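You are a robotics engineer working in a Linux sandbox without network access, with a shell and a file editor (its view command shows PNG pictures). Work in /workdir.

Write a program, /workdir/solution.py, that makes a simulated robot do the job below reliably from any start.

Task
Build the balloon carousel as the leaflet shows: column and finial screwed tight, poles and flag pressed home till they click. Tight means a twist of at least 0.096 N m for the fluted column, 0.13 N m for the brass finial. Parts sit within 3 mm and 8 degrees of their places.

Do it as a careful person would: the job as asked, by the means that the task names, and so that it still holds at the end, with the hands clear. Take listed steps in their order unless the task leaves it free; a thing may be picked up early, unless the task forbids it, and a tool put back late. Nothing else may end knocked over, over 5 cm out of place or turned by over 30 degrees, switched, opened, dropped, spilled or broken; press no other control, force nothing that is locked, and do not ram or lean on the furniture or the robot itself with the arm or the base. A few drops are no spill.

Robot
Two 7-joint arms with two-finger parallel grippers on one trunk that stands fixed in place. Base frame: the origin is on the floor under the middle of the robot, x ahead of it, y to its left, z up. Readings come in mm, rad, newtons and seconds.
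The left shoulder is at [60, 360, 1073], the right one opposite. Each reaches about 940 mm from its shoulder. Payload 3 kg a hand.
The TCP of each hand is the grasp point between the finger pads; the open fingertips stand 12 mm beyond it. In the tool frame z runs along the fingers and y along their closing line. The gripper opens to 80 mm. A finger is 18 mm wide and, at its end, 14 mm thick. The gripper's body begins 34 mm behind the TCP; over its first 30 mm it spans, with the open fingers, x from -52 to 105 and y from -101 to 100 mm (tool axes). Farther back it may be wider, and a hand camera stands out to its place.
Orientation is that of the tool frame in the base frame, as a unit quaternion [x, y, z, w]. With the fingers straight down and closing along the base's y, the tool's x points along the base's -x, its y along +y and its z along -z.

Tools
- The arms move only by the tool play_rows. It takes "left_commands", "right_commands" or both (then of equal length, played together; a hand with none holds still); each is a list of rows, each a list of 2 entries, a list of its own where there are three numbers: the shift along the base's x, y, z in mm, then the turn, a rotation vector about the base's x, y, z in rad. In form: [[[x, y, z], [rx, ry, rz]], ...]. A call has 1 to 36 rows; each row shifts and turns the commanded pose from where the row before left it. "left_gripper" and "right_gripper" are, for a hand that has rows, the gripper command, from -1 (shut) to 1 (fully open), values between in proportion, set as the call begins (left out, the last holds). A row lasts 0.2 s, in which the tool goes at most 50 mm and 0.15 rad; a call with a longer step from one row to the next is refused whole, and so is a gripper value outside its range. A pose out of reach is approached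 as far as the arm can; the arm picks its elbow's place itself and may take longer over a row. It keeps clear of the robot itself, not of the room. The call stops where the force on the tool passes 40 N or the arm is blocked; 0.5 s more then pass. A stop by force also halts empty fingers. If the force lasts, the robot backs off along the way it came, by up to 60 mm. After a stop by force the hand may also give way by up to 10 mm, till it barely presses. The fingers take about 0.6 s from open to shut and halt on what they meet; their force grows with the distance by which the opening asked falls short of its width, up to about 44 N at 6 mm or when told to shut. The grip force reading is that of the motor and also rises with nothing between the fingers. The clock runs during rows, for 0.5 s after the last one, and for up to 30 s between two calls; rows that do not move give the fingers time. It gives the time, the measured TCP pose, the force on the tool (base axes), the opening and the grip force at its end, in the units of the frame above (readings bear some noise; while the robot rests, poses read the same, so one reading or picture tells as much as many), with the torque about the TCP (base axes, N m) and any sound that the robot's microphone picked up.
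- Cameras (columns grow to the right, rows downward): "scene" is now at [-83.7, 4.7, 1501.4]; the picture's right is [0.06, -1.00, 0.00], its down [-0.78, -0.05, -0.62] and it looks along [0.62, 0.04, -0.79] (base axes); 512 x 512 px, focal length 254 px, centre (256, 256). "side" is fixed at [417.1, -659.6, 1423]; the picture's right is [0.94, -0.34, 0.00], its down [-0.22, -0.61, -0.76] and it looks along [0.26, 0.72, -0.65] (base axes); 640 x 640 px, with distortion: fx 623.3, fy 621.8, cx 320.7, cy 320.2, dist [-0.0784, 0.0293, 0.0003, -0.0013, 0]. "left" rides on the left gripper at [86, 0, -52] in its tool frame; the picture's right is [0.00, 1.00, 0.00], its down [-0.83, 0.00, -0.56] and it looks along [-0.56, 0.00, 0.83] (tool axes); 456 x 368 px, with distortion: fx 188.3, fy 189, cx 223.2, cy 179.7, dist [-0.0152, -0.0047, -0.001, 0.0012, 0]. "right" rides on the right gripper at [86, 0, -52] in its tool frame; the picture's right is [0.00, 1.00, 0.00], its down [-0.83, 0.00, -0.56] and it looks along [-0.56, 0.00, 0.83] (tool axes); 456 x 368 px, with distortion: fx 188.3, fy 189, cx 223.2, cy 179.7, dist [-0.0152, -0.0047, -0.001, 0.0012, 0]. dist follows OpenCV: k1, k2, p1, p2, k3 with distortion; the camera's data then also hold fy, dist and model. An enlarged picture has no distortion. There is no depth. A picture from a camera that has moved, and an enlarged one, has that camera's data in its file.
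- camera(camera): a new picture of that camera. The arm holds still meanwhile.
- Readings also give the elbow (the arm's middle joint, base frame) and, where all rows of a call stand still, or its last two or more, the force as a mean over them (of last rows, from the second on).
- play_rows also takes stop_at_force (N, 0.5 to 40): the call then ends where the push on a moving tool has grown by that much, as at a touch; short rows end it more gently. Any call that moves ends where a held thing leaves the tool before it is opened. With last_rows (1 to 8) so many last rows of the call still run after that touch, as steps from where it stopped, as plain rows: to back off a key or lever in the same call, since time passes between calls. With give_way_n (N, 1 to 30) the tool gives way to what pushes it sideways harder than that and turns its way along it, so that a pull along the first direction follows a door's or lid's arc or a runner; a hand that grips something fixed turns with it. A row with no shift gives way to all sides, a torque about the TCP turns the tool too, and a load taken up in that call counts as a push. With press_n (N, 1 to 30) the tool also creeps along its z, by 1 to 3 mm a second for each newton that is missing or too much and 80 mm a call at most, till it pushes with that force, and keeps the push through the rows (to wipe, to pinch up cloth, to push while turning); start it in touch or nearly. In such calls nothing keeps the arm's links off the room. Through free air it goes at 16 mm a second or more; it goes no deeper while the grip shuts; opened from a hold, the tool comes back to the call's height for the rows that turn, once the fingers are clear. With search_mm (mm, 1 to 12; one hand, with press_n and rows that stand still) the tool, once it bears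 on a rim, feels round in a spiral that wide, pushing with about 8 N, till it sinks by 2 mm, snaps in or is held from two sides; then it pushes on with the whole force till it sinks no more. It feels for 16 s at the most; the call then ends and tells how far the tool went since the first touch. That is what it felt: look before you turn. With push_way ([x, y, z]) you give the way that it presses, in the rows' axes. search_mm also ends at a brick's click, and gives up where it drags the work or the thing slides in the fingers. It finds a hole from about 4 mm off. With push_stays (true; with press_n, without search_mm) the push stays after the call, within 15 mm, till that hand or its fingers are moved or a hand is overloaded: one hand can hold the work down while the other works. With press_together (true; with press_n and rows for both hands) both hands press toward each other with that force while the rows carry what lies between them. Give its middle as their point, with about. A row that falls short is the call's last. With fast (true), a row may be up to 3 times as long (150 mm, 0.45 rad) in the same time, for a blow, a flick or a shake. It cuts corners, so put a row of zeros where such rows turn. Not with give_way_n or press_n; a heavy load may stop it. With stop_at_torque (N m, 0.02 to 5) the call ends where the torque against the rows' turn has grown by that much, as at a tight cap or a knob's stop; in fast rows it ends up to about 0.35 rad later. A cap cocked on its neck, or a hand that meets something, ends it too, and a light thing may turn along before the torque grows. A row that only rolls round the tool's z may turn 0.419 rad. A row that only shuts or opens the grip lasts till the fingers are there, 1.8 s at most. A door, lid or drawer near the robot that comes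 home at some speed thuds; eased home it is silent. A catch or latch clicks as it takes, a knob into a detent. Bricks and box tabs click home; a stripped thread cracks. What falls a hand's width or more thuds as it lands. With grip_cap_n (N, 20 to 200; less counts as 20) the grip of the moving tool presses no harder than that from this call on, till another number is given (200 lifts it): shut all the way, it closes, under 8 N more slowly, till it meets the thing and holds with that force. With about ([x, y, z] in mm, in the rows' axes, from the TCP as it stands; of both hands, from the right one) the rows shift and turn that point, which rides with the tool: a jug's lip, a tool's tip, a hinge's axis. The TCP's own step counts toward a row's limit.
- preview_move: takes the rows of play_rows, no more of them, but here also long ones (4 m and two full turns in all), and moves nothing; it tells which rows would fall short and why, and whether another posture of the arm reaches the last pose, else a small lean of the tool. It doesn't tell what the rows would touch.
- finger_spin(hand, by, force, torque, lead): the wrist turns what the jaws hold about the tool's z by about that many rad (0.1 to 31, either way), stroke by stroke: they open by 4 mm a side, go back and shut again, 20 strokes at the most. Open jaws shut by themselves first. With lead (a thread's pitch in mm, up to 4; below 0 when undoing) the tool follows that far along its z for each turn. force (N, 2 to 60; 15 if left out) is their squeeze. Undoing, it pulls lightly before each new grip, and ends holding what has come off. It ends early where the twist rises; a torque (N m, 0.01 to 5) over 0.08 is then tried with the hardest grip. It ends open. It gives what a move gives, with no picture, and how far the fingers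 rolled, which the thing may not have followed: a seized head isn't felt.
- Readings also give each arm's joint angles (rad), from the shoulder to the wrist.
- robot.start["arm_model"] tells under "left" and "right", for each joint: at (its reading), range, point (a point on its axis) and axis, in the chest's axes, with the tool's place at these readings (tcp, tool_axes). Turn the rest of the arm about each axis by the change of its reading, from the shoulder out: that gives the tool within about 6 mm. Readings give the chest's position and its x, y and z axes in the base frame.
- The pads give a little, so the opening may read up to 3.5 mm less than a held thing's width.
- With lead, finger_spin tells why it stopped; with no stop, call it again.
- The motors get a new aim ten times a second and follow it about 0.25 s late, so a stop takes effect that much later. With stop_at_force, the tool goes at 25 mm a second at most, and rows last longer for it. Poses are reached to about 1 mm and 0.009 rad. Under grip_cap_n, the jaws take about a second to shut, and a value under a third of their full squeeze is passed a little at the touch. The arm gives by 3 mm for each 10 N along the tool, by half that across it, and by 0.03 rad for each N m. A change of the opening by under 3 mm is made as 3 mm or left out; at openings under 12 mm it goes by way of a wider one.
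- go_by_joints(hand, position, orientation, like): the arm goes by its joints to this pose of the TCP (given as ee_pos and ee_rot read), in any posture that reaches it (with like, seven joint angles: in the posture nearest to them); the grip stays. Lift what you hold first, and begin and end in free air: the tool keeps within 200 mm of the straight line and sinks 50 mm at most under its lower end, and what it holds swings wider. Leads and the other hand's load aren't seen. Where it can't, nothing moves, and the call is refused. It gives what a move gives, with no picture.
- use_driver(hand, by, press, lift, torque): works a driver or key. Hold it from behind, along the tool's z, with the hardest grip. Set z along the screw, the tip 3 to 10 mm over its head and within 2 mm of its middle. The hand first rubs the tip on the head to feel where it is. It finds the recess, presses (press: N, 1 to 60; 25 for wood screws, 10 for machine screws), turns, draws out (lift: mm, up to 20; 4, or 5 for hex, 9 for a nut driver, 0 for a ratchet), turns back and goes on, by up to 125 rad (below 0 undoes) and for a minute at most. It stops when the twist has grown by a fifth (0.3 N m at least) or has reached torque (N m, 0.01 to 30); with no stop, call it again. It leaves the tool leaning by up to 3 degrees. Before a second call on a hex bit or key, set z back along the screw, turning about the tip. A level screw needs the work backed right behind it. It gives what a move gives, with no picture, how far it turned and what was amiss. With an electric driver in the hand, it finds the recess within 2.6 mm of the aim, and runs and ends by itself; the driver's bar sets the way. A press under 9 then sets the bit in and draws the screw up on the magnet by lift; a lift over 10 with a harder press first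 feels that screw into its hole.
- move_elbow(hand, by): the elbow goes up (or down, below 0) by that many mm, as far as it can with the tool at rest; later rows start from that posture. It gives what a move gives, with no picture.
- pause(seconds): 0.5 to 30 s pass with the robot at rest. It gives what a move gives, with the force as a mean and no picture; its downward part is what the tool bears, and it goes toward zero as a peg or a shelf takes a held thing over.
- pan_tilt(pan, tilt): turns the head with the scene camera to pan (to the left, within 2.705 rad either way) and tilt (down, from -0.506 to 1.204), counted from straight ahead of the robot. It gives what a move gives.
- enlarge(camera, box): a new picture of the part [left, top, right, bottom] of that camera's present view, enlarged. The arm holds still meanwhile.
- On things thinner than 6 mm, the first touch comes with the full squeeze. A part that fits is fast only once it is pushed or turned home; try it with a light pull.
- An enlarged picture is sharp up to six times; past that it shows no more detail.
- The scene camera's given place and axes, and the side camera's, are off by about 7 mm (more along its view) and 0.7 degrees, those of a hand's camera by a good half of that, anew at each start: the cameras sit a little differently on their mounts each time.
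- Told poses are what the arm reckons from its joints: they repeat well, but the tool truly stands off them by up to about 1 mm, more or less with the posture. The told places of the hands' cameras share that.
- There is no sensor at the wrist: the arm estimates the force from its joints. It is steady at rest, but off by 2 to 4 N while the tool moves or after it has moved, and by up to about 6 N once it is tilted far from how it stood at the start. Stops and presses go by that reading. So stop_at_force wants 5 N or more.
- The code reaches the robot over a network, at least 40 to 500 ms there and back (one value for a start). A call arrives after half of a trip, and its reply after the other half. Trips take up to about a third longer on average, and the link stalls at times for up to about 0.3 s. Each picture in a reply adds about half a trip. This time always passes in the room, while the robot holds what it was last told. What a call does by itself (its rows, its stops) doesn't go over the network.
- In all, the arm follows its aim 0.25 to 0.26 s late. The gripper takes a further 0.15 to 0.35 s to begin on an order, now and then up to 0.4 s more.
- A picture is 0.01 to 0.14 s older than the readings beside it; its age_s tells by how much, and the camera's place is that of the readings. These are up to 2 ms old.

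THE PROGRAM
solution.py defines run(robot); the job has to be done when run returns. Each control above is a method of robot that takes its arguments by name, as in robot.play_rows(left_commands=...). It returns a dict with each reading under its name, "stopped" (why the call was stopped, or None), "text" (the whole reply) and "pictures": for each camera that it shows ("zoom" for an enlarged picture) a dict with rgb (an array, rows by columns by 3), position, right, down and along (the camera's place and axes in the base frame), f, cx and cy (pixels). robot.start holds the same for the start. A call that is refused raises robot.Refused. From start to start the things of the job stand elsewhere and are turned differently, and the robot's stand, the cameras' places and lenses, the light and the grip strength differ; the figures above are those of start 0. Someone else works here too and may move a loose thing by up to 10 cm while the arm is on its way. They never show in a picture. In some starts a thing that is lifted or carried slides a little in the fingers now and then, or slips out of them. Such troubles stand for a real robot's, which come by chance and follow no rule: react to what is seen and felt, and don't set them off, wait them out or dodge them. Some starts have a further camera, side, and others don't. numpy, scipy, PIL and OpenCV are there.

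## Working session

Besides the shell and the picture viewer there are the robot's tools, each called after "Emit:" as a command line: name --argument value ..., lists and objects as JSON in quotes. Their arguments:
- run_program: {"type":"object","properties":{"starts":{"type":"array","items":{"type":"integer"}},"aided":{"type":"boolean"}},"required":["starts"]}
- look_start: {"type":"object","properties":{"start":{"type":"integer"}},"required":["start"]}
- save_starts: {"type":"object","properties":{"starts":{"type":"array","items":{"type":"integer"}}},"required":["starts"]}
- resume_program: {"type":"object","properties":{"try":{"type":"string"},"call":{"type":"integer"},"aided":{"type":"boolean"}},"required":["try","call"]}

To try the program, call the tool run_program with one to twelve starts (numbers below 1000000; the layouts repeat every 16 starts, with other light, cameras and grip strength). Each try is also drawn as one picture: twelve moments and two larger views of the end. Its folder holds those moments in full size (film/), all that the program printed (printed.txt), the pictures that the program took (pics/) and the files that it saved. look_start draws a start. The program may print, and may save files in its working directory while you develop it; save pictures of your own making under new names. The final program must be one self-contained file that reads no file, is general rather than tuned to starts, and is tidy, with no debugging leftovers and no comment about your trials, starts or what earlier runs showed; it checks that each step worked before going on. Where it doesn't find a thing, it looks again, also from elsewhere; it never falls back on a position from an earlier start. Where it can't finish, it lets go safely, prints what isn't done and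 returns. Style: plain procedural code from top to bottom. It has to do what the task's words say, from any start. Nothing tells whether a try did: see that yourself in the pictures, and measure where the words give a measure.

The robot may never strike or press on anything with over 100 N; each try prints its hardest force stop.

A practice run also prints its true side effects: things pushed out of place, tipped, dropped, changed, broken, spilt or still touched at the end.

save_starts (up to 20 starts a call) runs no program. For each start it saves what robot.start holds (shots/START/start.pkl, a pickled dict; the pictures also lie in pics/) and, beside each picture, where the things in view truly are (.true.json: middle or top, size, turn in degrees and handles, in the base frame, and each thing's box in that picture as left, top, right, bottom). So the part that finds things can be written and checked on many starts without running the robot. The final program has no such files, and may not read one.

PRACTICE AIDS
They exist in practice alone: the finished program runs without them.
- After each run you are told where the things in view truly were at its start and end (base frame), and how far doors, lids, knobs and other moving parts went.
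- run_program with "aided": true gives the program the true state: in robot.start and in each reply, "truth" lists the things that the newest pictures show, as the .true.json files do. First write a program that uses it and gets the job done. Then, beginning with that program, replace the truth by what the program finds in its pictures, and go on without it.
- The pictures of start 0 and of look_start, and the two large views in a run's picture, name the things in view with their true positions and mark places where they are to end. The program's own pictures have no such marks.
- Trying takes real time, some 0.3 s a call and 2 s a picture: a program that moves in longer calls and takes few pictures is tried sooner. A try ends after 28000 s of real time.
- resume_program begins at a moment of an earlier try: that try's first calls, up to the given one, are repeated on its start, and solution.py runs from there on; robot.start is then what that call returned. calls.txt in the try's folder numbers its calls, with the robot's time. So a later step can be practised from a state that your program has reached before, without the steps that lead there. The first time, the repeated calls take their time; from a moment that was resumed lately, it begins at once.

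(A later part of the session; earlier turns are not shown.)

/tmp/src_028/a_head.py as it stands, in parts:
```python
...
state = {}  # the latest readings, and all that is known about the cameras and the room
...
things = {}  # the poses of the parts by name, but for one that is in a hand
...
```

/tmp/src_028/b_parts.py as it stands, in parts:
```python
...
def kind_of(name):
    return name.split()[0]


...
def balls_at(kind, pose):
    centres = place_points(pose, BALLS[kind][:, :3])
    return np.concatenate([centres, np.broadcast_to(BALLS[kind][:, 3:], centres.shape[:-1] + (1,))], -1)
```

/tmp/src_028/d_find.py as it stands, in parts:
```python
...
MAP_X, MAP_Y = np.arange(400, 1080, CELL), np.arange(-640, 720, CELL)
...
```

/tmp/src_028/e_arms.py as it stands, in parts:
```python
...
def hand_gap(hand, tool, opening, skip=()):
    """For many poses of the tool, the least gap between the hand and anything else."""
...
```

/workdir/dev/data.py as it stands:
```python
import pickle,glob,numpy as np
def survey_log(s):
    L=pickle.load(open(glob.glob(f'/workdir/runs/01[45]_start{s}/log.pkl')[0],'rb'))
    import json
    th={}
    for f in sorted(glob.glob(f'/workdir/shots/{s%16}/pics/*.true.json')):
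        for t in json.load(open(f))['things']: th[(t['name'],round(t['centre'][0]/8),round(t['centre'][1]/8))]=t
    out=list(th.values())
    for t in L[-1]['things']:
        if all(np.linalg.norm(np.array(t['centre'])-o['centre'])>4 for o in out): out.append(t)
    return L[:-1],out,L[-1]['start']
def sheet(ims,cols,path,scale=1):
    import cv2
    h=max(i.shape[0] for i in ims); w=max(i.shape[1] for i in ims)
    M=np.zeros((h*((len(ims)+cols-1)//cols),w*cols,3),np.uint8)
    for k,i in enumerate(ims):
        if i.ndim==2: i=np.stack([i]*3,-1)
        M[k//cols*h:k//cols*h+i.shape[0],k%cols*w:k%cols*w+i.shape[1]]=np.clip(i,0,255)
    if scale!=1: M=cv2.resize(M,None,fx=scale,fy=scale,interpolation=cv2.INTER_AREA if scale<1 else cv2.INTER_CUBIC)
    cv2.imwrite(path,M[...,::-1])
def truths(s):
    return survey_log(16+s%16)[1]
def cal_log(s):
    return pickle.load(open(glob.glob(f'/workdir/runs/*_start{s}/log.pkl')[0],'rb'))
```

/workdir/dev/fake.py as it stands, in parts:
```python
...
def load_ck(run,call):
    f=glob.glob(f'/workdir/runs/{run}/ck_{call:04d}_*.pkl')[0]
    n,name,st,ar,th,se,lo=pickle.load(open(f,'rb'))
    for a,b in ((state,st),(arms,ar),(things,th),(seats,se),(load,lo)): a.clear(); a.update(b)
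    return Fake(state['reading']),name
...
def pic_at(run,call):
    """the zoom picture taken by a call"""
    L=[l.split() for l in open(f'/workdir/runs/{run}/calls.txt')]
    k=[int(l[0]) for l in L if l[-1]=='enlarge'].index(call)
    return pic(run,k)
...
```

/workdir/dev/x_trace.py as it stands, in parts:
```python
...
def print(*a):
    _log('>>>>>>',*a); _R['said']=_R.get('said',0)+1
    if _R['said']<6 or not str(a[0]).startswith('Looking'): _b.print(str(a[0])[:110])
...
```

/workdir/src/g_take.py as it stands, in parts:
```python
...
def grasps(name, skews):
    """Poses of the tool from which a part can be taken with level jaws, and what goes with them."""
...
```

```bash
cd /workdir; cat src/h_build.py src/i_finish.py
```

```text
# ---------------------------------------------------------------- putting the parts on

# a part's seat over the base's foot; and over that seat, the height at which it meets its place and one that it
# only gets under when it has gone in
FITS = dict(column=(42, 12, 8), pole=(31, 11, 7), balloon=(60, 93, 85), canopy=(134, 47, 3), finial=(172, 9, 7.8),
            flag=(193, 8, 6))
QUARTERS = dict(red=0, yellow=1, green=2, blue=3)  # counter-clockwise, seen from above
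PENNANT_QUARTERS = 1.5
LOW_PARTS = (*BALLOONS, "canopy", "finial", "flag")
NUDGES = ((0, 0), (0, 0), (1.7, 0), (-1.7, 0), (0, 1.5), (0, -1.5), (3.2, 0), (-3.2, 0))  # along and across the view


def out_of_reach(names, place, finished):
    """Which of some parts the hands would not get at if the base, or the finished carousel, stood at a place."""
    known, axes, blocked = dict(things), things["base"][1], []
    for name in ("column", *POLES):
        things.pop(name, None)
    things["base"] = (place, axes)
    for kind in ("column", "pole", "balloon", "canopy") if finished else ():
        for number, seat in enumerate(SOCKETS if kind in ("pole", "balloon") else np.zeros((1, 3))):
            things[f"{kind} to come {number}"] = (place + axes @ seat + FITS[kind][0] * UP, axes)
    for name in names:
        if name in things and np.linalg.norm(things[name][0] - place) < 260:
            ways = grasps(name, (0,))
            if not any(np.isfinite(rank_descents(hand, ways["tool"], ways["hover"], ways["opening"], [other(hand)])[1])
                       .sum() > 1 for hand in HANDS):
                blocked.append(name)
    things.clear()
    things.update(known)
    return blocked


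def hindrance(place):
    """What it costs that the carousel, at a place, would be in the way of taking the other parts."""
    blocked = out_of_reach(LOW_PARTS, place, True)
    return 1.5 * len(blocked) + 10 * len(out_of_reach(blocked, place, False))


def bring_base_near(robot):
    """Slide the base by its stud to where both hands reach it and have room, unless it stands there."""
    place, axes = things["base"]
    spots, gap, costs = free_spots(place, 200, 115, ["base"])
    shoulders = np.array([arms[hand]["point"][0, :2] for hand in HANDS])
    way = np.linalg.norm((spots - place)[:, :2], axis=1)
    costs += np.maximum(cdist(spots[:, :2], shoulders).max(1) - 745, 0) / 10 + way / 100 + 1.5 * (way > 5)
    side = round(len(spots) ** 0.5)
    steps = (side // 2 + np.multiply.outer(np.linspace(0, 1, 20), (spots - place)[:, :2] / 10)).transpose(2, 0, 1)
    narrowest = ndimage.map_coordinates(gap.reshape(side, side), steps, order=1, mode="nearest").min(0)
    costs[(way > 5) & ((narrowest < min(76, gap[way.argmin()] - 2)) | (gap < 76))] = np.inf
    best = min(far_apart(spots, costs, 8, 35), key=lambda pick: costs[pick] + hindrance(spots[pick]))
    goals = dict(poses=(spots[best][None], axes[None]), hover=38, costs=0)
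    if way[best] > 5 and pick_up(robot, "base", goals):
        hand, way = load["hand"], (spots[best] - things["base"][0]) * [1, 1, 0]
        shift(robot, hand, 2.5 * UP)
        shift(robot, hand, way, step=6, stop_at_force=22)
        shift(robot, hand, -2.5 * UP)
        set_base((np.r_[load_pose()[0][:2], state["table"]], things["base"][1]))
        release(robot)
        if not look_at_base(robot, hand):
            raise Setback("the base did not come along")


def quarter_of(name):
    """Which of the base's four sockets a fitted pole or balloon is at."""
    return round(np.arctan2(seats[name][0][1], seats[name][0][0]) / (np.pi / 2)) % 4


def pennant_heading():
    return heading(things["base"][1]) + (quarter_of("balloon red") + PENNANT_QUARTERS) * np.pi / 2


def seat_goals(name):
    """The poses at which a part may be let go on the carousel."""
    kind = kind_of(name)
    seat, entry, _ = FITS[kind]
    places = [np.zeros(3)]
    if kind == "pole":
        places = np.delete(SOCKETS, [quarter_of(pole) for pole in POLES if pole in seats], 0)
    elif kind == "balloon":
        places = SOCKETS
        if "balloon red" in seats:
            places = [SOCKETS[(quarter_of("balloon red") + QUARTERS[name.split()[1]]) % 4]]
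    heights = {"balloon": [28, 42, 58, 75], "flag": [2]}.get(kind, [0])
    which, yaw, height = grid(range(len(places)), YAWS[::6] if kind == "canopy" else YAWS, heights).T
    places = np.array(places)[which.astype(int)] + seat * UP
    poses = compose(things["base"], (places + np.outer(height, UP), about(2, yaw)))
    costs = height / 25
    if kind == "flag":
        costs += 0.3 * np.abs(wrap(heading(poses[1]) - pennant_heading()))
    return dict(poses=poses, hover=entry + (40 if kind == "flag" else 16) - height, costs=costs, seats=places,
                heights=height, entries=place_points(things["base"], places + entry * UP))


def look_at_base(robot, hand):
    """Measure the base, or the canopy on it, from where a hand is; tells whether it shows."""
    name, seat = top_piece()
    pose = compose((np.r_[things["base"][0][:2], state["table"]], things["base"][1]), seat)
    view, found = snap(robot, hand, pose[0] + key_of(name) + ring(60, 0, 8), 14), []
    for reach in (5, 16):
        place = compose(slide([view], name, pose, [name], LEVEL[:2], reach)[0], invert(seat))[0]
        found.append(fit_carousel([view], place, 0.6))
        if surety(found[-1]) > 0.5:
            break
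    base, sure = max(found, key=surety)
    if sure > 0.33:
        set_base(base)
    return sure > 0.33


def look_at_tip(robot, hand, name):
    """Measure the top end of a fitted part; where it doesn't show well, it is taken to stand straight on its seat."""
    kind = kind_of(name)
    tip = UP * length_of(kind)
    view = snap(robot, hand, place_points(things[name], np.array([tip, tip - 20 * UP])), 14)
    pose = slide([view], kind, things[name], [name], LEVEL[:2], 2)[0]
    pose, sure = fit([view], kind, pose, [name], [1.5, 1.5, 0.4, 0.003, 0.003, 0.01], reaches=(1.5, 1, 0.6, 0.4))
    thought, seen = (place_points(at, tip[None])[0] for at in (things[name], pose))
    return seen if sure > 0.55 and np.linalg.norm((seen - thought)[:2]) < 1.6 else thought


def look_at_seat(robot, seat):
    """Measure where the held part has to go."""
    hand, name = load["hand"], load["name"]
    things[name] = load_pose()
    try:
        if not look_at_base(robot, hand):
            raise Setback("the base is not where it was")
        place = place_points(things["base"], seat[None])[0]
        post = {"finial": "column", "flag": "finial"}.get(name)
        if kind_of(name) == "balloon":
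            post = min(POLES, key=lambda pole: np.linalg.norm(seats[pole][0] - seat))
        if post:
            place[:2] = look_at_tip(robot, hand, post)[:2]
        return place
    finally:
        del things[name]


def height_of(name):
    """How far over its seat a fitted part is."""
    return seats[name][0][2] - FITS[kind_of(name)][0]


def set_seat(name, height, axes=None):
    """Note how far over its seat a fitted part is, and how it is turned."""
    axes = seats[name][1] if axes is None else things["base"][1].T @ about(2, heading(axes))
    seats[name] = (np.r_[seats[name][0][:2], FITS[kind_of(name)][0] + max(height, 0)], axes)
    set_base(things["base"])


def gauge(robot, hand, name):
    """Measure a fitted part from where a hand is; tells whether it is seen to be in its place."""
    kind = kind_of(name)
    eye = compose(tool_pose(hand), (CAMERA_AT, CAMERA_AXES))[0]
    if unit(eye - things[name][0] - length_of(kind) * UP)[2] > 0.95 or not look_at_base(robot, hand):
        return False
    view = snap_part(robot, hand, name, things[name], 12)
    pose = slide([view], kind, things[name], [name], np.array([UP, 0.2 * view["tool"][1][:, 1]]), 7)[0]
    pose, sure = fit([view], kind, pose, [name], [0.4, 0.4, 4, 0.02, 0.02, 0.3 if kind == "flag" else 0.01], pivot=0)
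    height = pose[0][2] - things["base"][0][2] - FITS[kind][0]
    if sure > 0.33 and -2.5 < height < (2.5 if kind in ("balloon", "canopy") else FITS[kind][2]):
        set_seat(name, height, pose[1])
        return True
    return False


def inspect(robot, hand, name, from_here=True):
    """See that a part is in its place, from where the hand is or else from other sides."""
    middle = things[name][0] + length_of(kind_of(name)) / 2 * UP
    inward = things["base"][0] - things[name][0] - 10 * toward_shoulder(hand, middle)
    bearing = np.arctan2(inward[1], inward[0])
    if from_here and gauge(robot, hand, name):
        return
    for swing in (0, -1.1, 1.1):
        if aim_camera(robot, hand, middle, 210, bearing + swing, 0.85, name) and gauge(robot, hand, name):
            return
    state.update(lost_at=middle, doubted=name)
    raise Setback(f"the {name} is not seen in its place")


def press(robot, hand):
    """Push down on what the jaws hold, harder and harder, till it clicks."""
    way = unit(0.18 * toward_shoulder(hand, tool_pose(hand)[0]) - UP)  # an arm under load creeps outward
    for force in (12, 17, 22, 28):
        if not state["clicked"]:
            play(robot, hand, [STILL] * 9, press_n=force, push_way=way.tolist())


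def hold_over(robot, place, height):
    """Hold the part upright at a height over a place, with the canopy's eyelets over the poles."""
    axes = load_pose()[1]
    axes = turn(np.cross(axes[:, 2], UP)) @ axes
    if load["name"] == "canopy":
        axes = about(2, wrap(heading(things["base"][1]) - heading(axes), np.pi / 2)) @ axes
    steer(robot, load["hand"], compose((place + height * UP, axes), invert(load["pose"])), load["pose"][0])


def put_on(robot, name):
    """Bring the held part to the carousel and lower it into its place; if it meets the rim, try a little aside."""
    hand, kind = load["hand"], kind_of(name)
    _, entry, inside = FITS[kind]
    take_turn(robot, hand)
    goals = seat_goals(name)
    choice = carry(robot, goals)
    if choice is None:
        raise Setback(f"there is no way to bring the {name} to its place")
    seat, stop, hover = goals["seats"][choice], goals["heights"][choice], goals["hover"][choice]
    state["clicked"] = False
    across = tool_pose(hand)[1][:, 1] * [1, 1, 0]
    for nudge in np.array(NUDGES) @ [np.cross(UP, across), across]:
        for _ in range(3):
            look_at_load(robot)
            place, pose = look_at_seat(robot, seat), load_pose()
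            if np.linalg.norm((pose[0] - place)[:2]) < 2.5 and tilt(pose[1]) < 0.04:
                break
            hold_over(robot, place, stop + hover)
        hold_over(robot, place + nudge, entry + 4)
        lower(robot, hand, load_pose()[0][2] - place[2] - stop + 1.5 * (stop < 10), 6)
        check_load()
        if kind in ("column", "pole") and load_pose()[0][2] - place[2] < inside:
            look_at_load(robot)  # it may have been pushed up between the pads
        if load_pose()[0][2] - place[2] < inside:
            if kind == "pole":
                press(robot, hand)
            seats[name] = (seat, LEVEL)
            set_seat(name, 0 if kind == "balloon" else load_pose()[0][2] - place[2], load_pose()[1])
            load["hover"] = max(25, length_of(kind) - load["height"] + 26, entry - stop + 5)
            if kind == "flag":
                load["opening"] = 2 * PENNANT[1, 0] + 10
            return release(robot)
        lift(robot, hand, place[2] + stop + hover - load_pose()[0][2])
    raise Setback(f"the {name} does not go in")


def shift_aside(robot, name):
    """Lay a loose part where it is handier; tells whether there is a way to."""
    goals = spare_goals(name, things[name])
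    if not pick_up(robot, name, goals, np.arange(-3, 5) * 0.4 if kind_of(name) == "balloon" else np.arange(-2, 3) * 0.4):
        return False
    lift(robot, load["hand"], load["hover"])
    lay_down(robot, goals)
    return True


def clear_the_way(robot):
    """Bring out the parts that the hands would not get at behind the finished carousel."""
    for name in out_of_reach(LOW_PARTS, things["base"][0], True):
        shift_aside(robot, name)


def fetch(robot, name):
    """Take a part so that it can go on the carousel; one that lies badly for that is first laid better."""
    if name not in things:
        raise Setback(f"the {name} is not to be seen")
    for attempt in range(4):
        if attempt or tilt(things[name][1]) > 0.2:
            look_closely(robot, name)
        if pick_up(robot, name, seat_goals(name)):
            return lift(robot, load["hand"], load["hover"])
        shift_aside(robot, name)
    raise Setback(f"there is no way to take the {name}")


# ---------------------------------------------------------------- making the parts fast

THREADS = dict(column=(1.25, 18.5, 0.096), finial=(1.0, 37.5, 0.13))  # pitch, turn that runs it down, twist asked for
STROKE, STROKES = 0.16, 9
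UPRIGHT_GRIPS = dict(column=(107, 24.6), pole=(105, 5.8), finial=(14.5, 24.8), flag=(14.5, 13.9))


def come_down_on(robot, name, yaws=YAWS, swing=0.0):
    """Bring open jaws straight down round a fitted part, ready to turn by some angle; tells which hand it is."""
    height, width = UPRIGHT_GRIPS[kind_of(name)]
    hover, ways = length_of(kind_of(name)) - height + 26, []
    places, axes = np.tile(things[name][0] + height * UP, (len(yaws), 1)), about(2, yaws) @ FINGERS_DOWN
    for hand in HANDS:
        joints, costs = rank_descents(hand, (places, axes), hover, width + 13, [name, other(hand)])
        costs += (np.abs(joints[:, 6] - sense_of(hand) * swing / 2 - arms[hand]["range"][6].mean()) / 2) ** 4
        costs += np.linalg.norm(tool_pose(hand)[0] - places[0]) / 200 + state["doubt"] * state["dice"].random(len(costs))
        ways += [(costs[choice], hand, choice, joints[choice]) for choice in cheapest(costs, 3)]
    for _, hand, choice, joints in sorted(ways, key=lambda way: way[0]):
        take_turn(robot, hand)
        grip(robot, hand, width + 13)
        arrived = travel(robot, hand, joints)
        if arrived and not gauge(robot, hand, name):
            inspect(robot, hand, name)
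            arrived = travel(robot, hand, joints)
        if arrived:
            tool = (np.r_[look_at_tip(robot, hand, name)[:2], things[name][0][2] + height], axes[choice])
            steer(robot, hand, raised(tool, hover))
            if lower(robot, hand, hover) > 3:
                raise Setback(f"the fingers met something over the {name}")
            steer(robot, hand, tool)
            return hand
    raise Setback(f"the hand does not get over the {name}")


def come_away(robot, hand, name):
    """Open the jaws round a fitted part, draw the hand up and look at the part."""
    height, width = UPRIGHT_GRIPS[kind_of(name)]
    grip(robot, hand, width + 13)
    lift(robot, hand, length_of(kind_of(name)) - height + 26)
    inspect(robot, hand, name)


def run_down(robot, hand, name):
    """Spin the part between the jaws down its thread till the twist rises."""
    lead, turns, _ = THREADS[name]
    (place, axes), wrist, height, total = tool_pose(hand), joints_of(hand)[6], height_of(name), 0.0
    for _ in range(8):
        text = note(robot.finger_spin(hand=hand, by=13, force=20, torque=0.1, lead=lead))["text"]
        total += sum(map(float, re.findall(r"fingers rolled: *(-?[\d.]*\d)", text)))
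        shift(robot, hand, np.zeros(3), sense_of(hand) * (joints_of(hand)[6] - wrist) * UP)
        sunk = min(total * lead / (2 * np.pi), height)
        set_seat(name, height - sunk)
        steer(robot, hand, (place - sunk * UP, axes))
        if "rose to the torque" in text or total > turns + 12:
            break


def tighten(robot, hand, name):
    """Turn the part on in short strokes with the hardest grip; tells the greatest twist that it took.

    The twist is the drop of the torque's reading as the jaws open, which leaves out the arm's own friction.
    """
    greatest = 0.0
    for stroke in range(STROKES):
        grip(robot, hand, 0, grip_cap_n=200)
        strained = shift(robot, hand, np.zeros(3), -STROKE * UP)[f"{hand}_ft_torque"][2]
        grip(robot, hand, UPRIGHT_GRIPS[name][1] + 8)
        greatest = max(greatest, strained - state["reading"][f"{hand}_ft_torque"][2])
        if greatest > THREADS[name][2] * (1.7 - 0.06 * stroke):
            break
    return greatest


def screw_tight(robot, name):
    """Screw a part down and tight, with some twist to spare."""
    twist = 0.0
    for spare in (1.2, 1.15, 1.1, 1.0):
        hand = come_down_on(robot, name, swing=-STROKE * STROKES)
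        run_down(robot, hand, name)
        twist = max(twist, tighten(robot, hand, name))
        come_away(robot, hand, name)
        if height_of(name) > 2.2:
            inspect(robot, hand, name, from_here=False)
        if height_of(name) > 2.2:
            twist = 0.0
        if twist > spare * THREADS[name][2]:
            return
    raise Setback(f"the {name} does not get tight")


def press_home(robot, name):
    """Press a pole or the flag down till it clicks; the flag's pennant is first turned the way the leaflet shows."""
    def swing():
        return np.clip(wrap(pennant_heading() - heading(things[name][1])), -1.6, 1.6) if name == "flag" else 0.0

    presses = 0
    for _ in range(7):
        if state["clicked"] or (presses > 1 and height_of(name) < 1):
            return
        yaws = heading(things[name][1]) + np.array([0, np.pi]) if name == "flag" else YAWS
        hand = come_down_on(robot, name, yaws, swing())
        grip(robot, hand, 0, grip_cap_n=200)
        angle, before = swing(), tool_pose(hand)[1]
        shift(robot, hand, np.zeros(3), angle * UP)
        set_seat(name, height_of(name), tool_pose(hand)[1] @ before.T @ things[name][1])
        if abs(angle) < 0.3:
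            press(robot, hand)
            presses += 1
        come_away(robot, hand, name)
    if not state["clicked"]:
        raise Setback(f"the {name} does not click")


# ---------------------------------------------------------------- the job

STEPS = ("column", *POLES, *BALLOONS, "canopy", "finial", "flag")
PATIENCE = 8  # how often one step may go wrong


def fit_part(robot, name):
    """Do one step of the leaflet, from wherever it was left."""
    kind = kind_of(name)
    if name in seats:
        hand = "left" if things[name][0][1] > 0 else "right"
        take_turn(robot, hand)
    else:
        if not load:
            fetch(robot, name)
        hand = load["hand"]
        put_on(robot, name)
    inspect(robot, hand, name)
    if kind in THREADS:
        screw_tight(robot, name)
    elif kind in ("pole", "flag"):
        press_home(robot, name)
    set_seat(name, 0)


def back_off(robot):
    """Get the hands up from the work. A part is put back if it is held out of turn or has failed to go on twice."""
    note(robot.pause(seconds=1))
    if load:
        grip(robot, load["hand"], 0)
        load["failures"] += 1
    if load.get("name") == "base":
        load.clear()
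    still_held()
    for hand in HANDS:
        if tool_pose(hand)[0][2] - state["table"] < 260:
            if not holds(hand):
                grip(robot, hand, min(80, opening_of(hand) + 13))
            shift(robot, hand, 45 * UP, step=10)
    if still_held() and (load["failures"] > 1 or load["name"] != state["step"]):
        put_back(robot)


def finish(robot):
    """Put back what is still held and draw both arms back."""
    if still_held():
        put_back(robot)
    for hand in HANDS:
        park(robot, hand)


def run(robot):
    begin(robot)
    todo, attempt, failures = list(STEPS), 0, 0
    while todo and failures < PATIENCE:
        try:
            if attempt:
                back_off(robot)
            take_stock(robot, attempt)
            if not seats and not load:
                bring_base_near(robot)
                clear_the_way(robot)
            while todo:
                state["step"] = todo[0]
                fit_part(robot, todo[0])
                todo.pop(0)
                failures, state["doubt"] = 0, 0.0
        except Exception as trouble:
            print(f"Looking again: {trouble}.")
            attempt, failures = attempt + 1, failures + 1
            state["doubt"] += 0.7
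    for step in (back_off, finish) if todo else (finish,):
        try:
            step(robot)
        except Exception as trouble:
            print(f"While drawing back: {trouble}.")
    print("Not done: " + ", ".join(todo) if todo else "The carousel is built.")
```

```bash
cd /workdir; cat dev/fake.py; cat dev/x_trace.py; ls runs/028_start75 | head -50; cat dev/t_plan.py
```

```text
exec(open('/workdir/dev/vt.py').read())
# a kinematic stand-in for the robot, to check plans without the simulator
class Fake:
    def __init__(s,start): s.start=start; s.r=dict(start); s.n=0; s.say=True
    def set(s,h,q):
        p,R=arm_chain(h,q[None])[0]; s.r=dict(s.r); s.r[h+'_joint angles']=q; s.r[h+'_ee_pos']=p[0]; s.r[h+'_ee_rot']=Rotation.from_matrix(R[0]).as_quat(); return s.r
    def go_by_joints(s,hand,position,orientation,like):
        if s.say: print('  gbj',hand,np.round(position),np.round(like,2))
        return s.set(hand,np.array(like))
    def play_rows(s,**k):
        h='left' if 'left_commands' in k else 'right'; rows=np.array(k[h+'_commands']); q=joints_of(h)[None]; p,R=tool_pose(h)
        for d,w in rows: p=p+d; R=turn(w)@R; q=solve_joints(h,(p[None],R[None]),q)[0]
        if s.say and rows.any(): print('  rows',h,len(rows),p.round())
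        if h+'_gripper' in k: s.r=dict(s.r); s.r[h+'_opening']=40*(k[h+'_gripper']+1)
        return s.set(h,q[0])
def load_cal(s):
    cal=pickle.load(open('/tmp/cal.pkl','rb')); D=cal_log(s); r=Fake(dict(D['start'],pictures=None)); begin(r); state['white']={}
    for h in HANDS: b,state['offset'][h],state['white'][h]=cal[s,h]
    things['base']=((cal[s,'left'][0][0]+b[0])/2,b[1]); state['table']=things['base'][0][2]
    return r,D['V'],D['C'],truths(s)
def load_ck(run,call):
    f=glob.glob(f'/workdir/runs/{run}/ck_{call:04d}_*.pkl')[0]
    n,name,st,ar,th,se,lo=pickle.load(open(f,'rb'))
    for a,b in ((state,st),(arms,ar),(things,th),(seats,se),(load,lo)): a.clear(); a.update(b)
    return Fake(state['reading']),name
def pic(run,n):
    import json
    f=sorted(glob.glob(f'/workdir/runs/{run}/pics/*_zoom.png'),key=lambda s:int(s.split('/')[-1].split('_')[0]))[n]; d=json.load(open(f[:-3]+'json')); d['rgb']=cv2.imread(f)[...,::-1].copy(); return d
def pic_at(run,call):
    """the zoom picture taken by a call"""
    L=[l.split() for l in open(f'/workdir/runs/{run}/calls.txt')]
    k=[int(l[0]) for l in L if l[-1]=='enlarge'].index(call)
    return pic(run,k)
from calls import calls
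def view_at(run,n):
    """the view taken by a call, with the opening of that time"""
    C=[c for c in calls(run) if 'out' in c and c['n']<=n]; h=C[-1]['args']['camera']
    op=[c['out'][h+'_opening'] for c in C if h+'_opening' in c['out']]
    return make_view(h,pic_at(run,n),op[-1] if op else 80.)
import time as _t, pickle as _p, functools as _f, traceback as _tb, builtins as _b
np.set_printoptions(suppress=True,linewidth=200,precision=2)
_T0=_t.time(); _R={}
def _log(*a):
    with open('trace.txt','a') as f: _b.print(*a,file=f)
def print(*a):
    _log('>>>>>>',*a); _R['said']=_R.get('said',0)+1
    if _R['said']<6 or not str(a[0]).startswith('Looking'): _b.print(str(a[0])[:110])
def _short(x):
    if isinstance(x,dict): return '{..}'
    if isinstance(x,tuple) and len(x)==2 and isinstance(x[1],np.ndarray) and x[1].shape==(3,3):
        return f"<{x[0].round(1)} h{np.degrees(heading(x[1])):.0f} t{np.degrees(tilt(x[1])):.1f}>"
    if isinstance(x,(tuple,)): return '('+','.join(_short(y) for y in x)+')'
    if isinstance(x,list): return f'[{len(x)}]'
    if isinstance(x,np.ndarray): return str(x.round(2)) if x.size<8 else f'arr{x.shape}'
    if isinstance(x,(float,np.floating)): return f'{x:.2f}'
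    if isinstance(x,(str,int,bool,np.integer,np.bool_)) or x is None: return str(x)
    return ''
_D=[0]
def _wrap(name,after=None,only=None):
    if name not in globals(): return
    f=globals()[name]
    def g(*a,**k):
        if only and _R.get('stack',[''])[-1] not in only: return f(*a,**k)
        _R.setdefault('stack',['']).append(name); _D[0]+=1; out='!'
        try:
            r=f(*a,**k); out=_short(r); return r
        except Exception as ex:
            if not isinstance(ex,Setback) and not getattr(ex,'told',0):
                _log(_tb.format_exc()); ex.told=1
            raise
        finally:
            _D[0]-=1; _R['stack'].pop()
            try: extra=after(*a) if after else ''
            except Exception as ex: extra='?'
            _log(f"{state['reading']['time']:6.0f} {_R.get('n',0):4d} "+' '*_D[0]+name,' '.join(s for s in map(_short,a) if s),' '.join(f'{x}={_short(y)}' for x,y in k.items()),'->',out,extra)
    globals()[name]=g
def _force(r,h,*a): return f"z {tool_pose(h)[0].round(1)} F {state['reading'][h+'_force']} op {opening_of(h)} clicked {state['clicked']}"
_wrap('take_stock',lambda *a:'\n'+'\n'.join(f'      {n} {_short(p)}' for n,p in things.items())+f"\n      levels {[round(float(v),1) for v in state['levels'].values()]} wall {state['wall']:.0f} offs {[(o*[1,1,1,1e3,1e3,1e3]).round(1) for o in state['offset'].values()]}")
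for n in ('fit_part','bring_base_near','clear_the_way','shift_aside','look_closely','come_down_on','run_down','look_at_seat','look_at_tip','carry','lay_down','calibrate','tighten','gauge','base_turn','shows_in_place','put_back','find_base','back_off','finish','put_on'): _wrap(n)
_wrap('locate',lambda v,n:_short(things[n]))
_wrap('pick_up',lambda *a:load and f"{load['hand']} w {load['width']} slant {np.degrees(slant_of(load['pose'])):.0f} {_short(load['pose'])}")
_wrap('look_at_load',lambda *a:_short(load['pose'])+_short(load_pose()))
_wrap('fit_load')
_wrap('look_at_base',lambda *a:_short(things['base']))
_wrap('inspect',lambda r,h,n,*a:_short(seats.get(n)))
_wrap('fit',only=('gauge','look_at_tip','look_at_base','shows_in_place'))
_wrap('search',only=('locate','take_stock'))
_wrap('lower',_force); _wrap('press',_force)
class _Robot:
    def __init__(s,r): s.r=r; s.start=r.start; s.Refused=r.Refused
    def __getattr__(s,n):
        def call(**k):
            _R['n']=_R.get('n',0)+1
            rec=dict(n=_R['n'],name=n,args=k,stack=list(_R.get('stack',[])))
            try: out=getattr(s.r,n)(**k)
            except s.Refused as ex:
                _log('            *** REFUSED',_R['n'],n,str(ex)[:200]); _p.dump(dict(rec,refused=str(ex)),open('calls.pkl','ab')); _R['n']-=1; raise
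            _p.dump(dict(rec,out={a:b for a,b in out.items() if a!='pictures'}),open('calls.pkl','ab'))
            lines=[l[:90] for l in out['text'].split('\n') if l.startswith(('heard','stopped')) and 'changed by as much as was asked' not in l and 'rose to the torque' not in l]
            if n=='finger_spin': lines+=[str(out['time'])]+[l for l in out['text'].split('\n') if 'rolled' in l or 'rose' in l]
            if n=='go_by_joints':
                d=np.array(out[k['hand']+'_joint angles'])-k['like']
                if np.abs(d).max()>0.15: lines+=['posture off by '+str(d.round(2))]
            if lines: _log('            ***',_R['n'],n,lines)
            return out
        return call
def _keep(name):
    _p.dump((_R.get('n',0),name,{k:v for k,v in state.items() if k!='views'},dict(arms),dict(things),dict(seats),dict(load)),open(f"ck_{_R.get('n',0):04d}_{name.replace(' ','')}.pkl",'wb'))
_fit_part=fit_part
def fit_part(robot,name):
    _keep(name); return _fit_part(robot,name)
_put_on=put_on
def put_on(robot,name):
    _keep('put'+name); return _put_on(robot,name)
_back_off=back_off
def back_off(robot):
    _keep('setback'); return _back_off(robot)
_run=run
def run(robot):
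    _run(_Robot(robot))
    _keep('end')
    print(f'real {_t.time()-_T0:.0f} cpu {_t.process_time():.0f}')
calls.pkl
calls.txt
ck_0064_column.pkl
ck_0075_putcolumn.pkl
ck_0125_pole1.pkl
ck_0139_putpole1.pkl
ck_0155_pole2.pkl
ck_0167_putpole2.pkl
ck_0185_pole3.pkl
ck_0196_putpole3.pkl
ck_0210_pole4.pkl
ck_0222_putpole4.pkl
ck_0237_balloonred.pkl
ck_0250_putballoonred.pkl
ck_0264_balloonblue.pkl
ck_0278_putballoonblue.pkl
ck_0296_balloonyellow.pkl
ck_0307_putballoonyellow.pkl
ck_0325_balloongreen.pkl
ck_0334_setback.pkl
ck_0364_balloongreen.pkl
ck_0378_putballoongreen.pkl
ck_0393_canopy.pkl
ck_0402_putcanopy.pkl
ck_0415_finial.pkl
ck_0433_putfinial.pkl
ck_0498_flag.pkl
ck_0516_setback.pkl
ck_0549_flag.pkl
ck_0566_setback.pkl
ck_0597_flag.pkl
ck_0614_setback.pkl
ck_0645_flag.pkl
ck_0662_setback.pkl
ck_0695_flag.pkl
ck_0712_setback.pkl
ck_0743_flag.pkl
ck_0760_setback.pkl
ck_0791_flag.pkl
ck_0808_setback.pkl
ck_0841_flag.pkl
ck_0858_setback.pkl
ck_0864_end.pkl
film
film.png
pics
printed.txt
solution.py
trace.txt
exec(open('/workdir/dev/fake.py').read())
for s in map(int,sys.argv[1:]):
    r,V,C,T=load_cal(s); r.say=False; th,st=pickle.load(open(f'/tmp/found{s}.pkl','rb')); things.update(th); state['levels']={h:state['table'] for h in HANDS}
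    map_room(V); map_table(V); park(r,'left'); park(r,'right')
    def pick_up(robot,name,goals,skews=(0,)):
        p=plan_grasp(name,goals,skews); print('  base',things['base'][0],'->',goals['poses'][0][0],p and (p['hand'],round(p['cost'],1)))
        if p: set_base((goals['poses'][0][0],goals['poses'][1][0]))
        return False
    print(s,'base',things['base'][0]); bring_base_near(r)
    for name in ("column", *POLES, *BALLOONS, "canopy", "finial", "flag"):
        t0=time.time(); g=seat_goals(name); p=plan_grasp(name,g,(0,)); note_=''
        if not p:
            g2=spare_goals(name,things[name]); p=plan_grasp(name,g2,(0,-.4,.4,-.8,.8)); note_='RELOCATE'
            if not p: print('   ',name,'NO PLAN',things[name][0]); things.pop(name); continue
            print('   ',name,note_,p['hand'],things[name][0],things[name][1][:,2]); things.pop(name); continue
        w=grasps(name,(0,)); tool=tuple(x[p['choice']] for x in w['tool']); held=compose(invert(tool),things[name]); was=things.pop(name)
        j,c=rank_goals(p['hand'],held,w['opening'],g,[other(p['hand'])]); k=c.argmin()
        sl=np.degrees(slant_of(held))
        if abs(sl)>1 or p['cost']>5.5: print('   ',name,p['hand'],was[0].round(),'cost',round(p['cost'],1),'slant',round(sl),'h',g['heights'][k],'t',round(time.time()-t0,1))
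        seats[name]=(g['seats'][k],LEVEL); set_base(things['base'])
```

```bash
cd /workdir; ls runs/028_start75/pics | head -20; ls runs/028_start75/pics | wc -l; tail -40 runs/028_start75/printed.txt; ls runs/028_start75/film
```

```text
000_left.json
000_left.png
000_right.json
000_right.png
000_scene.json
000_scene.png
000_side.json
000_side.png
004_zoom.json
004_zoom.png
005_zoom.json
005_zoom.png
006_zoom.json
006_zoom.png
008_zoom.json
008_zoom.png
011_zoom.json
011_zoom.png
012_zoom.json
012_zoom.png
622
Looking again: stopped in row 5 (right hand): the held thing left the tool; the commanded pose is now the meas
Looking again: there is no way to take the flag.
Looking again: there is no way to take the flag.
Looking again: there is no way to take the flag.
Looking again: there is no way to take the flag.
Not done: flag
real 2141 cpu 173
00_0s.png
01_40s.png
02_94s.png
03_134s.png
04_251s.png
05_348s.png
06_433s.png
07_594s.png
08_883s.png
09_1156s.png
10_1286s.png
11_1468s.png
```

```bash
cd /workdir; cat dev/vt.py | head -60; cat /tmp/v.py; grep -n "flag" runs/028_start75/trace.txt | head -60
```

```text
import sys,pickle,time; sys.path.insert(0,'/workdir/dev')
from data import *
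import glob
for f in sorted(glob.glob('/workdir/src/[a-y]_*.py')): exec(compile(open(f).read(),f,'exec'))
np.set_printoptions(suppress=True,linewidth=200,precision=2)
if 'ground' not in globals():
    def ground(p): return np.full(len(p),720.)
state.update(offset={h:np.zeros(6) for h in HANDS},white={h:np.array([135.,135,135]) for h in HANDS},table=720.)
def draw(view,items,scale=2,skip=()):
    im=cv2.resize(view['rgb'],None,fx=scale,fy=scale,interpolation=cv2.INTER_CUBIC).copy()
    for it in items:
        kind,pose=it[:2]
        P,u,n,k=seen_edges(view,kind,pose,skip or tuple(it[2:]))
        for x,y in (u+.5)*scale-.5: cv2.circle(im,(int(round(x)),int(round(y))),0 if scale<1.4 else 1,(0,255,255),-1)
    return im
def logview(run,name):
    for e in pickle.load(open(f'/workdir/runs/{run}/log.pkl','rb')):
        if e['name']==name:
            v=make_view(e['hand'],e['pic'],e['read'][e['hand']+'_opening']); v['read']=e['read']; return v
def toolpose(r,h): return np.array(r[h+'_ee_pos']),Rotation.from_quat(r[h+'_ee_rot']).as_matrix()
TN={'base':'carousel base','canopy':'striped canopy','column':'fluted column','pole':'brass pole','balloon':'little balloon','finial':'brass finial','flag':'little flag'}
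def err(T,name,pose):
    k=kind_of(name); c=pose[0]+pose[1][:,2]*length_of(k)/2
    if k=='flag': c=c+pose[1][:,0]*6.5
    t=min([t for t in T if t['name']==TN[k]],key=lambda t:np.linalg.norm(t['centre']-c))
    return c-t['centre'],t
exec(open('/workdir/dev/fake.py').read())
run=sys.argv[1]; sheet([pic_at(run,int(c))['rgb'] for c in sys.argv[2:]],3,'/tmp/v.png')
16:    62   51  search [16] flag arr(353045, 3)  -> (<[728.7 199.5 727.6] h-10 t101.3>,0.66) 
30:      flag <[728.7 199.5 727.6] h-10 t101.3>
269:   618  364  search [16] flag arr(353045, 3)  -> (<[728.9 199.5 727.1] h-10 t100.1>,0.58) 
283:      flag <[728.9 199.5 727.1] h-10 t100.1>
383:   979  504   locate [2] flag  -> 0.60 <[728.5 199.9 727. ] h-10 t100.6>
384:   979  504  look_closely flag  -> None 
385:   979  504  pick_up flag {..}  -> False {}
386:   979  504   pick_up flag {..} [-0.8 -0.4  0.   0.4  0.8]  -> False {}
387:   979  504  shift_aside flag  -> False 
388:   986  508   locate [2] flag  -> 0.46 <[728.2 200.  727.4] h-10 t100.9>
389:   986  508  look_closely flag  -> None 
390:   986  508  pick_up flag {..}  -> False {}
391:   986  508   pick_up flag {..} [-0.8 -0.4  0.   0.4  0.8]  -> False {}
392:   986  508  shift_aside flag  -> False 
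393:   992  512   locate [2] flag  -> 0.46 <[728.5 199.9 727.1] h-10 t100.4>
394:   992  512  look_closely flag  -> None 
395:   992  512  pick_up flag {..}  -> False {}
396:   992  512   pick_up flag {..} [-0.8 -0.4  0.   0.4  0.8]  -> False {}
397:   992  512  shift_aside flag  -> False 
398:   999  516   locate [2] flag  -> 0.11 <[728.4 200.  727.1] h-10 t100.4>
399:   999  516  look_closely flag  -> None 
400:   999  516  pick_up flag {..}  -> False {}
401:   999  516   pick_up flag {..} [-0.8 -0.4  0.   0.4  0.8]  -> False {}
402:   999  516  shift_aside flag  -> False 
403:   999  516 fit_part flag  -> ! 
404:>>>>>> Looking again: there is no way to take the flag.
408:  1035  549  search [16] flag arr(353045, 3)  -> (<[729.2 199.5 726.9] h-10 t98.6>,0.55) 
422:      flag <[729.2 199.5 726.9] h-10 t98.6>
424:  1047  554   locate [2] flag  -> 1.22 <[728.3 199.9 727.5] h-10 t100.8>
425:  1047  554  look_closely flag  -> None 
426:  1047  554  pick_up flag {..}  -> False {}
427:  1047  554   pick_up flag {..} [-0.8 -0.4  0.   0.4  0.8]  -> False {}
428:  1047  554  shift_aside flag  -> False 
429:  1054  558   locate [2] flag  -> 0.55 <[728.5 199.8 727. ] h-10 t100.6>
430:  1054  558  look_closely flag  -> None 
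431:  1054  558  pick_up flag {..}  -> False {}
432:  1054  558   pick_up flag {..} [-0.8 -0.4  0.   0.4  0.8]  -> False {}
433:  1054  558  shift_aside flag  -> False 
434:  1061  562   locate [2] flag  -> 0.38 <[728.2 199.8 727.3] h-11 t101.0>
435:  1061  562  look_closely flag  -> None 
436:  1061  562  pick_up flag {..}  -> False {}
437:  1061  562   pick_up flag {..} [-0.8 -0.4  0.   0.4  0.8]  -> False {}
438:  1061  562  shift_aside flag  -> False 
439:  1068  566   locate [2] flag  -> 0.32 <[728.3 199.9 727. ] h-10 t100.3>
440:  1068  566  look_closely flag  -> None 
441:  1068  566  pick_up flag {..}  -> False {}
442:  1068  566   pick_up flag {..} [-0.8 -0.4  0.   0.4  0.8]  -> False {}
443:  1068  566  shift_aside flag  -> False 
444:  1068  566 fit_part flag  -> ! 
445:>>>>>> Looking again: there is no way to take the flag.
449:  1100  597  search [16] flag arr(353045, 3)  -> (<[729.  199.6 726.8] h-9 t99.3>,0.61) 
463:      flag <[729.  199.6 726.8] h-9 t99.3>
465:  1112  602   locate [2] flag  -> 0.59 <[728.6 199.8 727.1] h-10 t100.5>
466:  1112  602  look_closely flag  -> None 
467:  1112  602  pick_up flag {..}  -> False {}
468:  1112  602   pick_up flag {..} [-0.8 -0.4  0.   0.4  0.8]  -> False {}
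469:  1112  602  shift_aside flag  -> False 
470:  1119  606   locate [2] flag  -> 0.58 <[728.3 200.  727.5] h-11 t101.8>
471:  1119  606  look_closely flag  -> None 
472:  1119  606  pick_up flag {..}  -> False {}
```

```bash
cd /workdir; awk '$1>=498 && $1<=520' runs/028_start75/calls.txt
```

```text
498 970.2 s enlarge
499 971.4 s play_rows
500 973.6 s go_by_joints
501 975.7 s play_rows
502 975.9 s enlarge
503 978.7 s go_by_joints
504 979.0 s enlarge
505 982.5 s go_by_joints
506 982.7 s enlarge
507 985.6 s go_by_joints
508 985.8 s enlarge
509 989.4 s go_by_joints
510 989.6 s enlarge
511 992.5 s go_by_joints
512 992.8 s enlarge
513 996.3 s go_by_joints
514 996.5 s enlarge
515 999.3 s go_by_joints
516 999.5 s enlarge
517 1002.3 s pause
518 1003.8 s play_rows
519 1005.5 s play_rows
520 1006.5 s play_rows
```

```bash
cd /workdir; cat > /tmp/a.py <<'E'
exec(open('/workdir/dev/fake.py').read())
run='028_start75'
r,name=load_ck(run,498)
ims=[pic_at(run,c)['rgb'] for c in (502,504)]
H=state['heights']; im=np.zeros(H.shape+(3,),np.uint8); im[...,0]=H*4; im[...,1]=state['boards']*10
im=cv2.resize(im,None,fx=4,fy=4,interpolation=cv2.INTER_NEAREST)
for n,p in things.items():
    for b in balls_at(kind_of(n),p): cv2.circle(im,(int(b[1]-MAP_Y[0]+2),int(b[0]-MAP_X[0]+2)),int(b[3]),(0,200,255),1)
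im=im[::-1,::-1]
im=im[100:600,200:800].copy()
sheet(ims+[im],3,'/tmp/v.png')
print(state['table'],things['flag'])
for sk in (0,-.4,.4,-.8,.8):
    w=grasps('flag',(sk,)); print(sk,hand_gap('left',w['tool'],w['opening'],['right']).round(1), w['tool'][0][:,2].round(1))
E
python3 /tmp/a.py
```

```text
718.5773426046961 (array([728.87, 199.54, 727.09]), array([[ 0.96, -0.25, -0.13],
       [-0.17, -0.14, -0.98],
       [ 0.22,  0.96, -0.18]]))
0 [-97.4 -50.9 -24.8 -24.8 -24.8 -24.8 -24.8 -24.8 -24.8 -69.4 -24.8 -24.8 -24.8 -24.8 -24.8 -24.8 -24.8 -24.8] [735.  735.2 734.7 733.7 732.2 733.7 734.7 735.2 735.  735.  735.2 734.7 733.7 732.2 733.7 734.7 735.2 735. ]
-0.4 [-69.4 -24.8 -24.8 -24.8 -24.8 -17.6 -10.8  -4.5 -24.8 -69.4 -22.9 -10.8 -17.6 -24.8 -24.8 -24.8 -24.8  -8.5] [735.  735.2 734.7 733.7 732.2 733.7 734.7 735.2 735.  735.  735.2 734.7 733.7 732.2 733.7 734.7 735.2 735. ]
0.4 [-97.4 -50.9 -24.8 -24.8 -24.8 -24.8 -24.8 -24.8 -24.8 -69.4 -24.8 -24.8 -24.8 -24.8 -24.8 -24.8 -24.8 -24.8] [735.  735.2 734.7 733.7 732.2 733.7 734.7 735.2 735.  735.  735.2 734.7 733.7 732.2 733.7 734.7 735.2 735. ]
-0.8 [-69.4 -22.9  -1.5  -1.5  -1.5  -1.5  -1.5  -4.5  -1.5 -69.4 -22.9  -1.5  -1.5  -1.5  -1.5  -1.5  -1.5  -8.5] [735.  735.2 734.7 733.7 732.2 733.7 734.7 735.2 735.  735.  735.2 734.7 733.7 732.2 733.7 734.7 735.2 735. ]
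0.8 [-69.4 -24.8 -24.8 -24.8 -24.8 -24.8 -24.8 -24.8 -24.8 -69.4 -24.8 -24.8 -24.8 -24.8 -24.8 -24.8 -24.8 -24.8] [735.  735.2 734.7 733.7 732.2 733.7 734.7 735.2 735.  735.  735.2 734.7 733.7 732.2 733.7 734.7 735.2 735. ]
```

View /tmp/v.png

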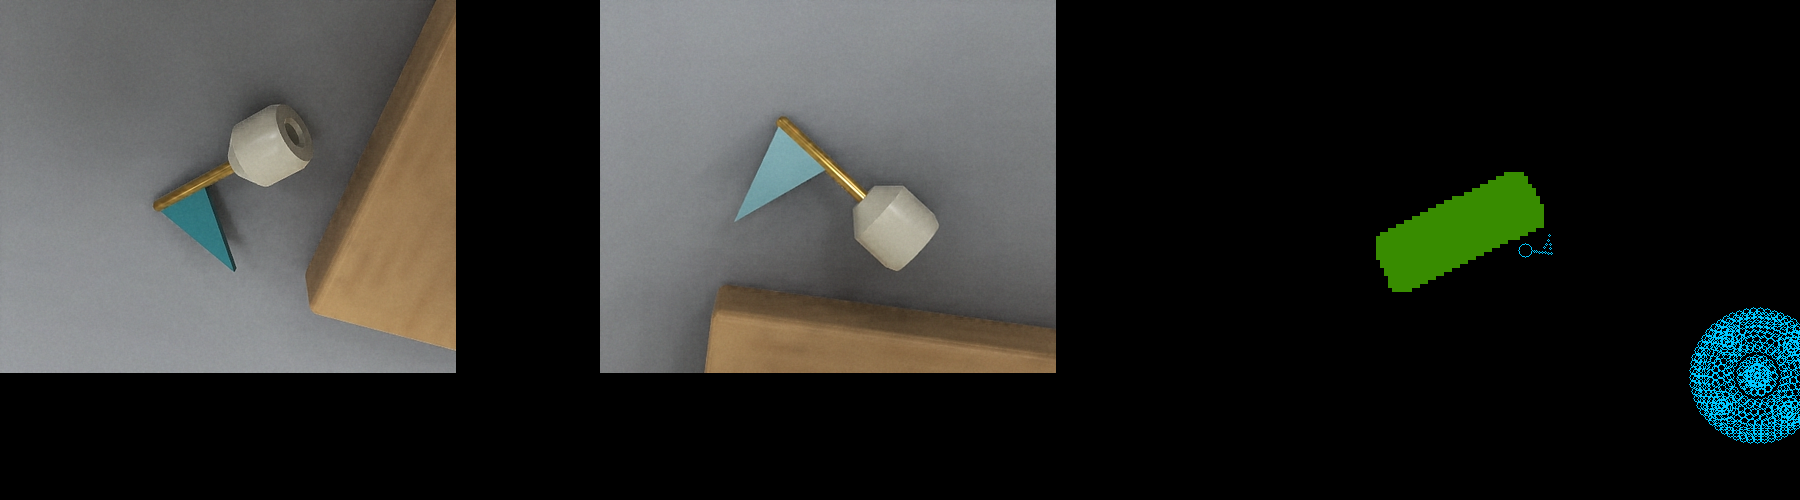

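```bash
cd /workdir; cat dev/data.py | head -60; ls shots; for r in 014_start27 017_start43 024_start59 028_start75; do echo $r; grep -m2 "^      flag" runs/$r/trace.txt; done
```

```text
import pickle,glob,numpy as np
def survey_log(s):
    L=pickle.load(open(glob.glob(f'/workdir/runs/01[45]_start{s}/log.pkl')[0],'rb'))
    import json
    th={}
    for f in sorted(glob.glob(f'/workdir/shots/{s%16}/pics/*.true.json')):
        for t in json.load(open(f))['things']: th[(t['name'],round(t['centre'][0]/8),round(t['centre'][1]/8))]=t
    out=list(th.values())
    for t in L[-1]['things']:
        if all(np.linalg.norm(np.array(t['centre'])-o['centre'])>4 for o in out): out.append(t)
    return L[:-1],out,L[-1]['start']
def sheet(ims,cols,path,scale=1):
    import cv2
    h=max(i.shape[0] for i in ims); w=max(i.shape[1] for i in ims)
    M=np.zeros((h*((len(ims)+cols-1)//cols),w*cols,3),np.uint8)
    for k,i in enumerate(ims):
        if i.ndim==2: i=np.stack([i]*3,-1)
        M[k//cols*h:k//cols*h+i.shape[0],k%cols*w:k%cols*w+i.shape[1]]=np.clip(i,0,255)
    if scale!=1: M=cv2.resize(M,None,fx=scale,fy=scale,interpolation=cv2.INTER_AREA if scale<1 else cv2.INTER_CUBIC)
    cv2.imwrite(path,M[...,::-1])
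def truths(s):
    return survey_log(16+s%16)[1]
def cal_log(s):
    return pickle.load(open(glob.glob(f'/workdir/runs/*_start{s}/log.pkl')[0],'rb'))
0
1
10
11
12
13
14
15
2
3
4
5
6
7
8
9
014_start27
017_start43
024_start59
028_start75
      flag <[728.7 199.5 727.6] h-10 t101.3>
      flag <[728.9 199.5 727.1] h-10 t100.1>grep: runs/014_start27/trace.txt: No such file or directory
grep: runs/017_start43/trace.txt: No such file or directory
grep: runs/024_start59/trace.txt: No such file or directory
```

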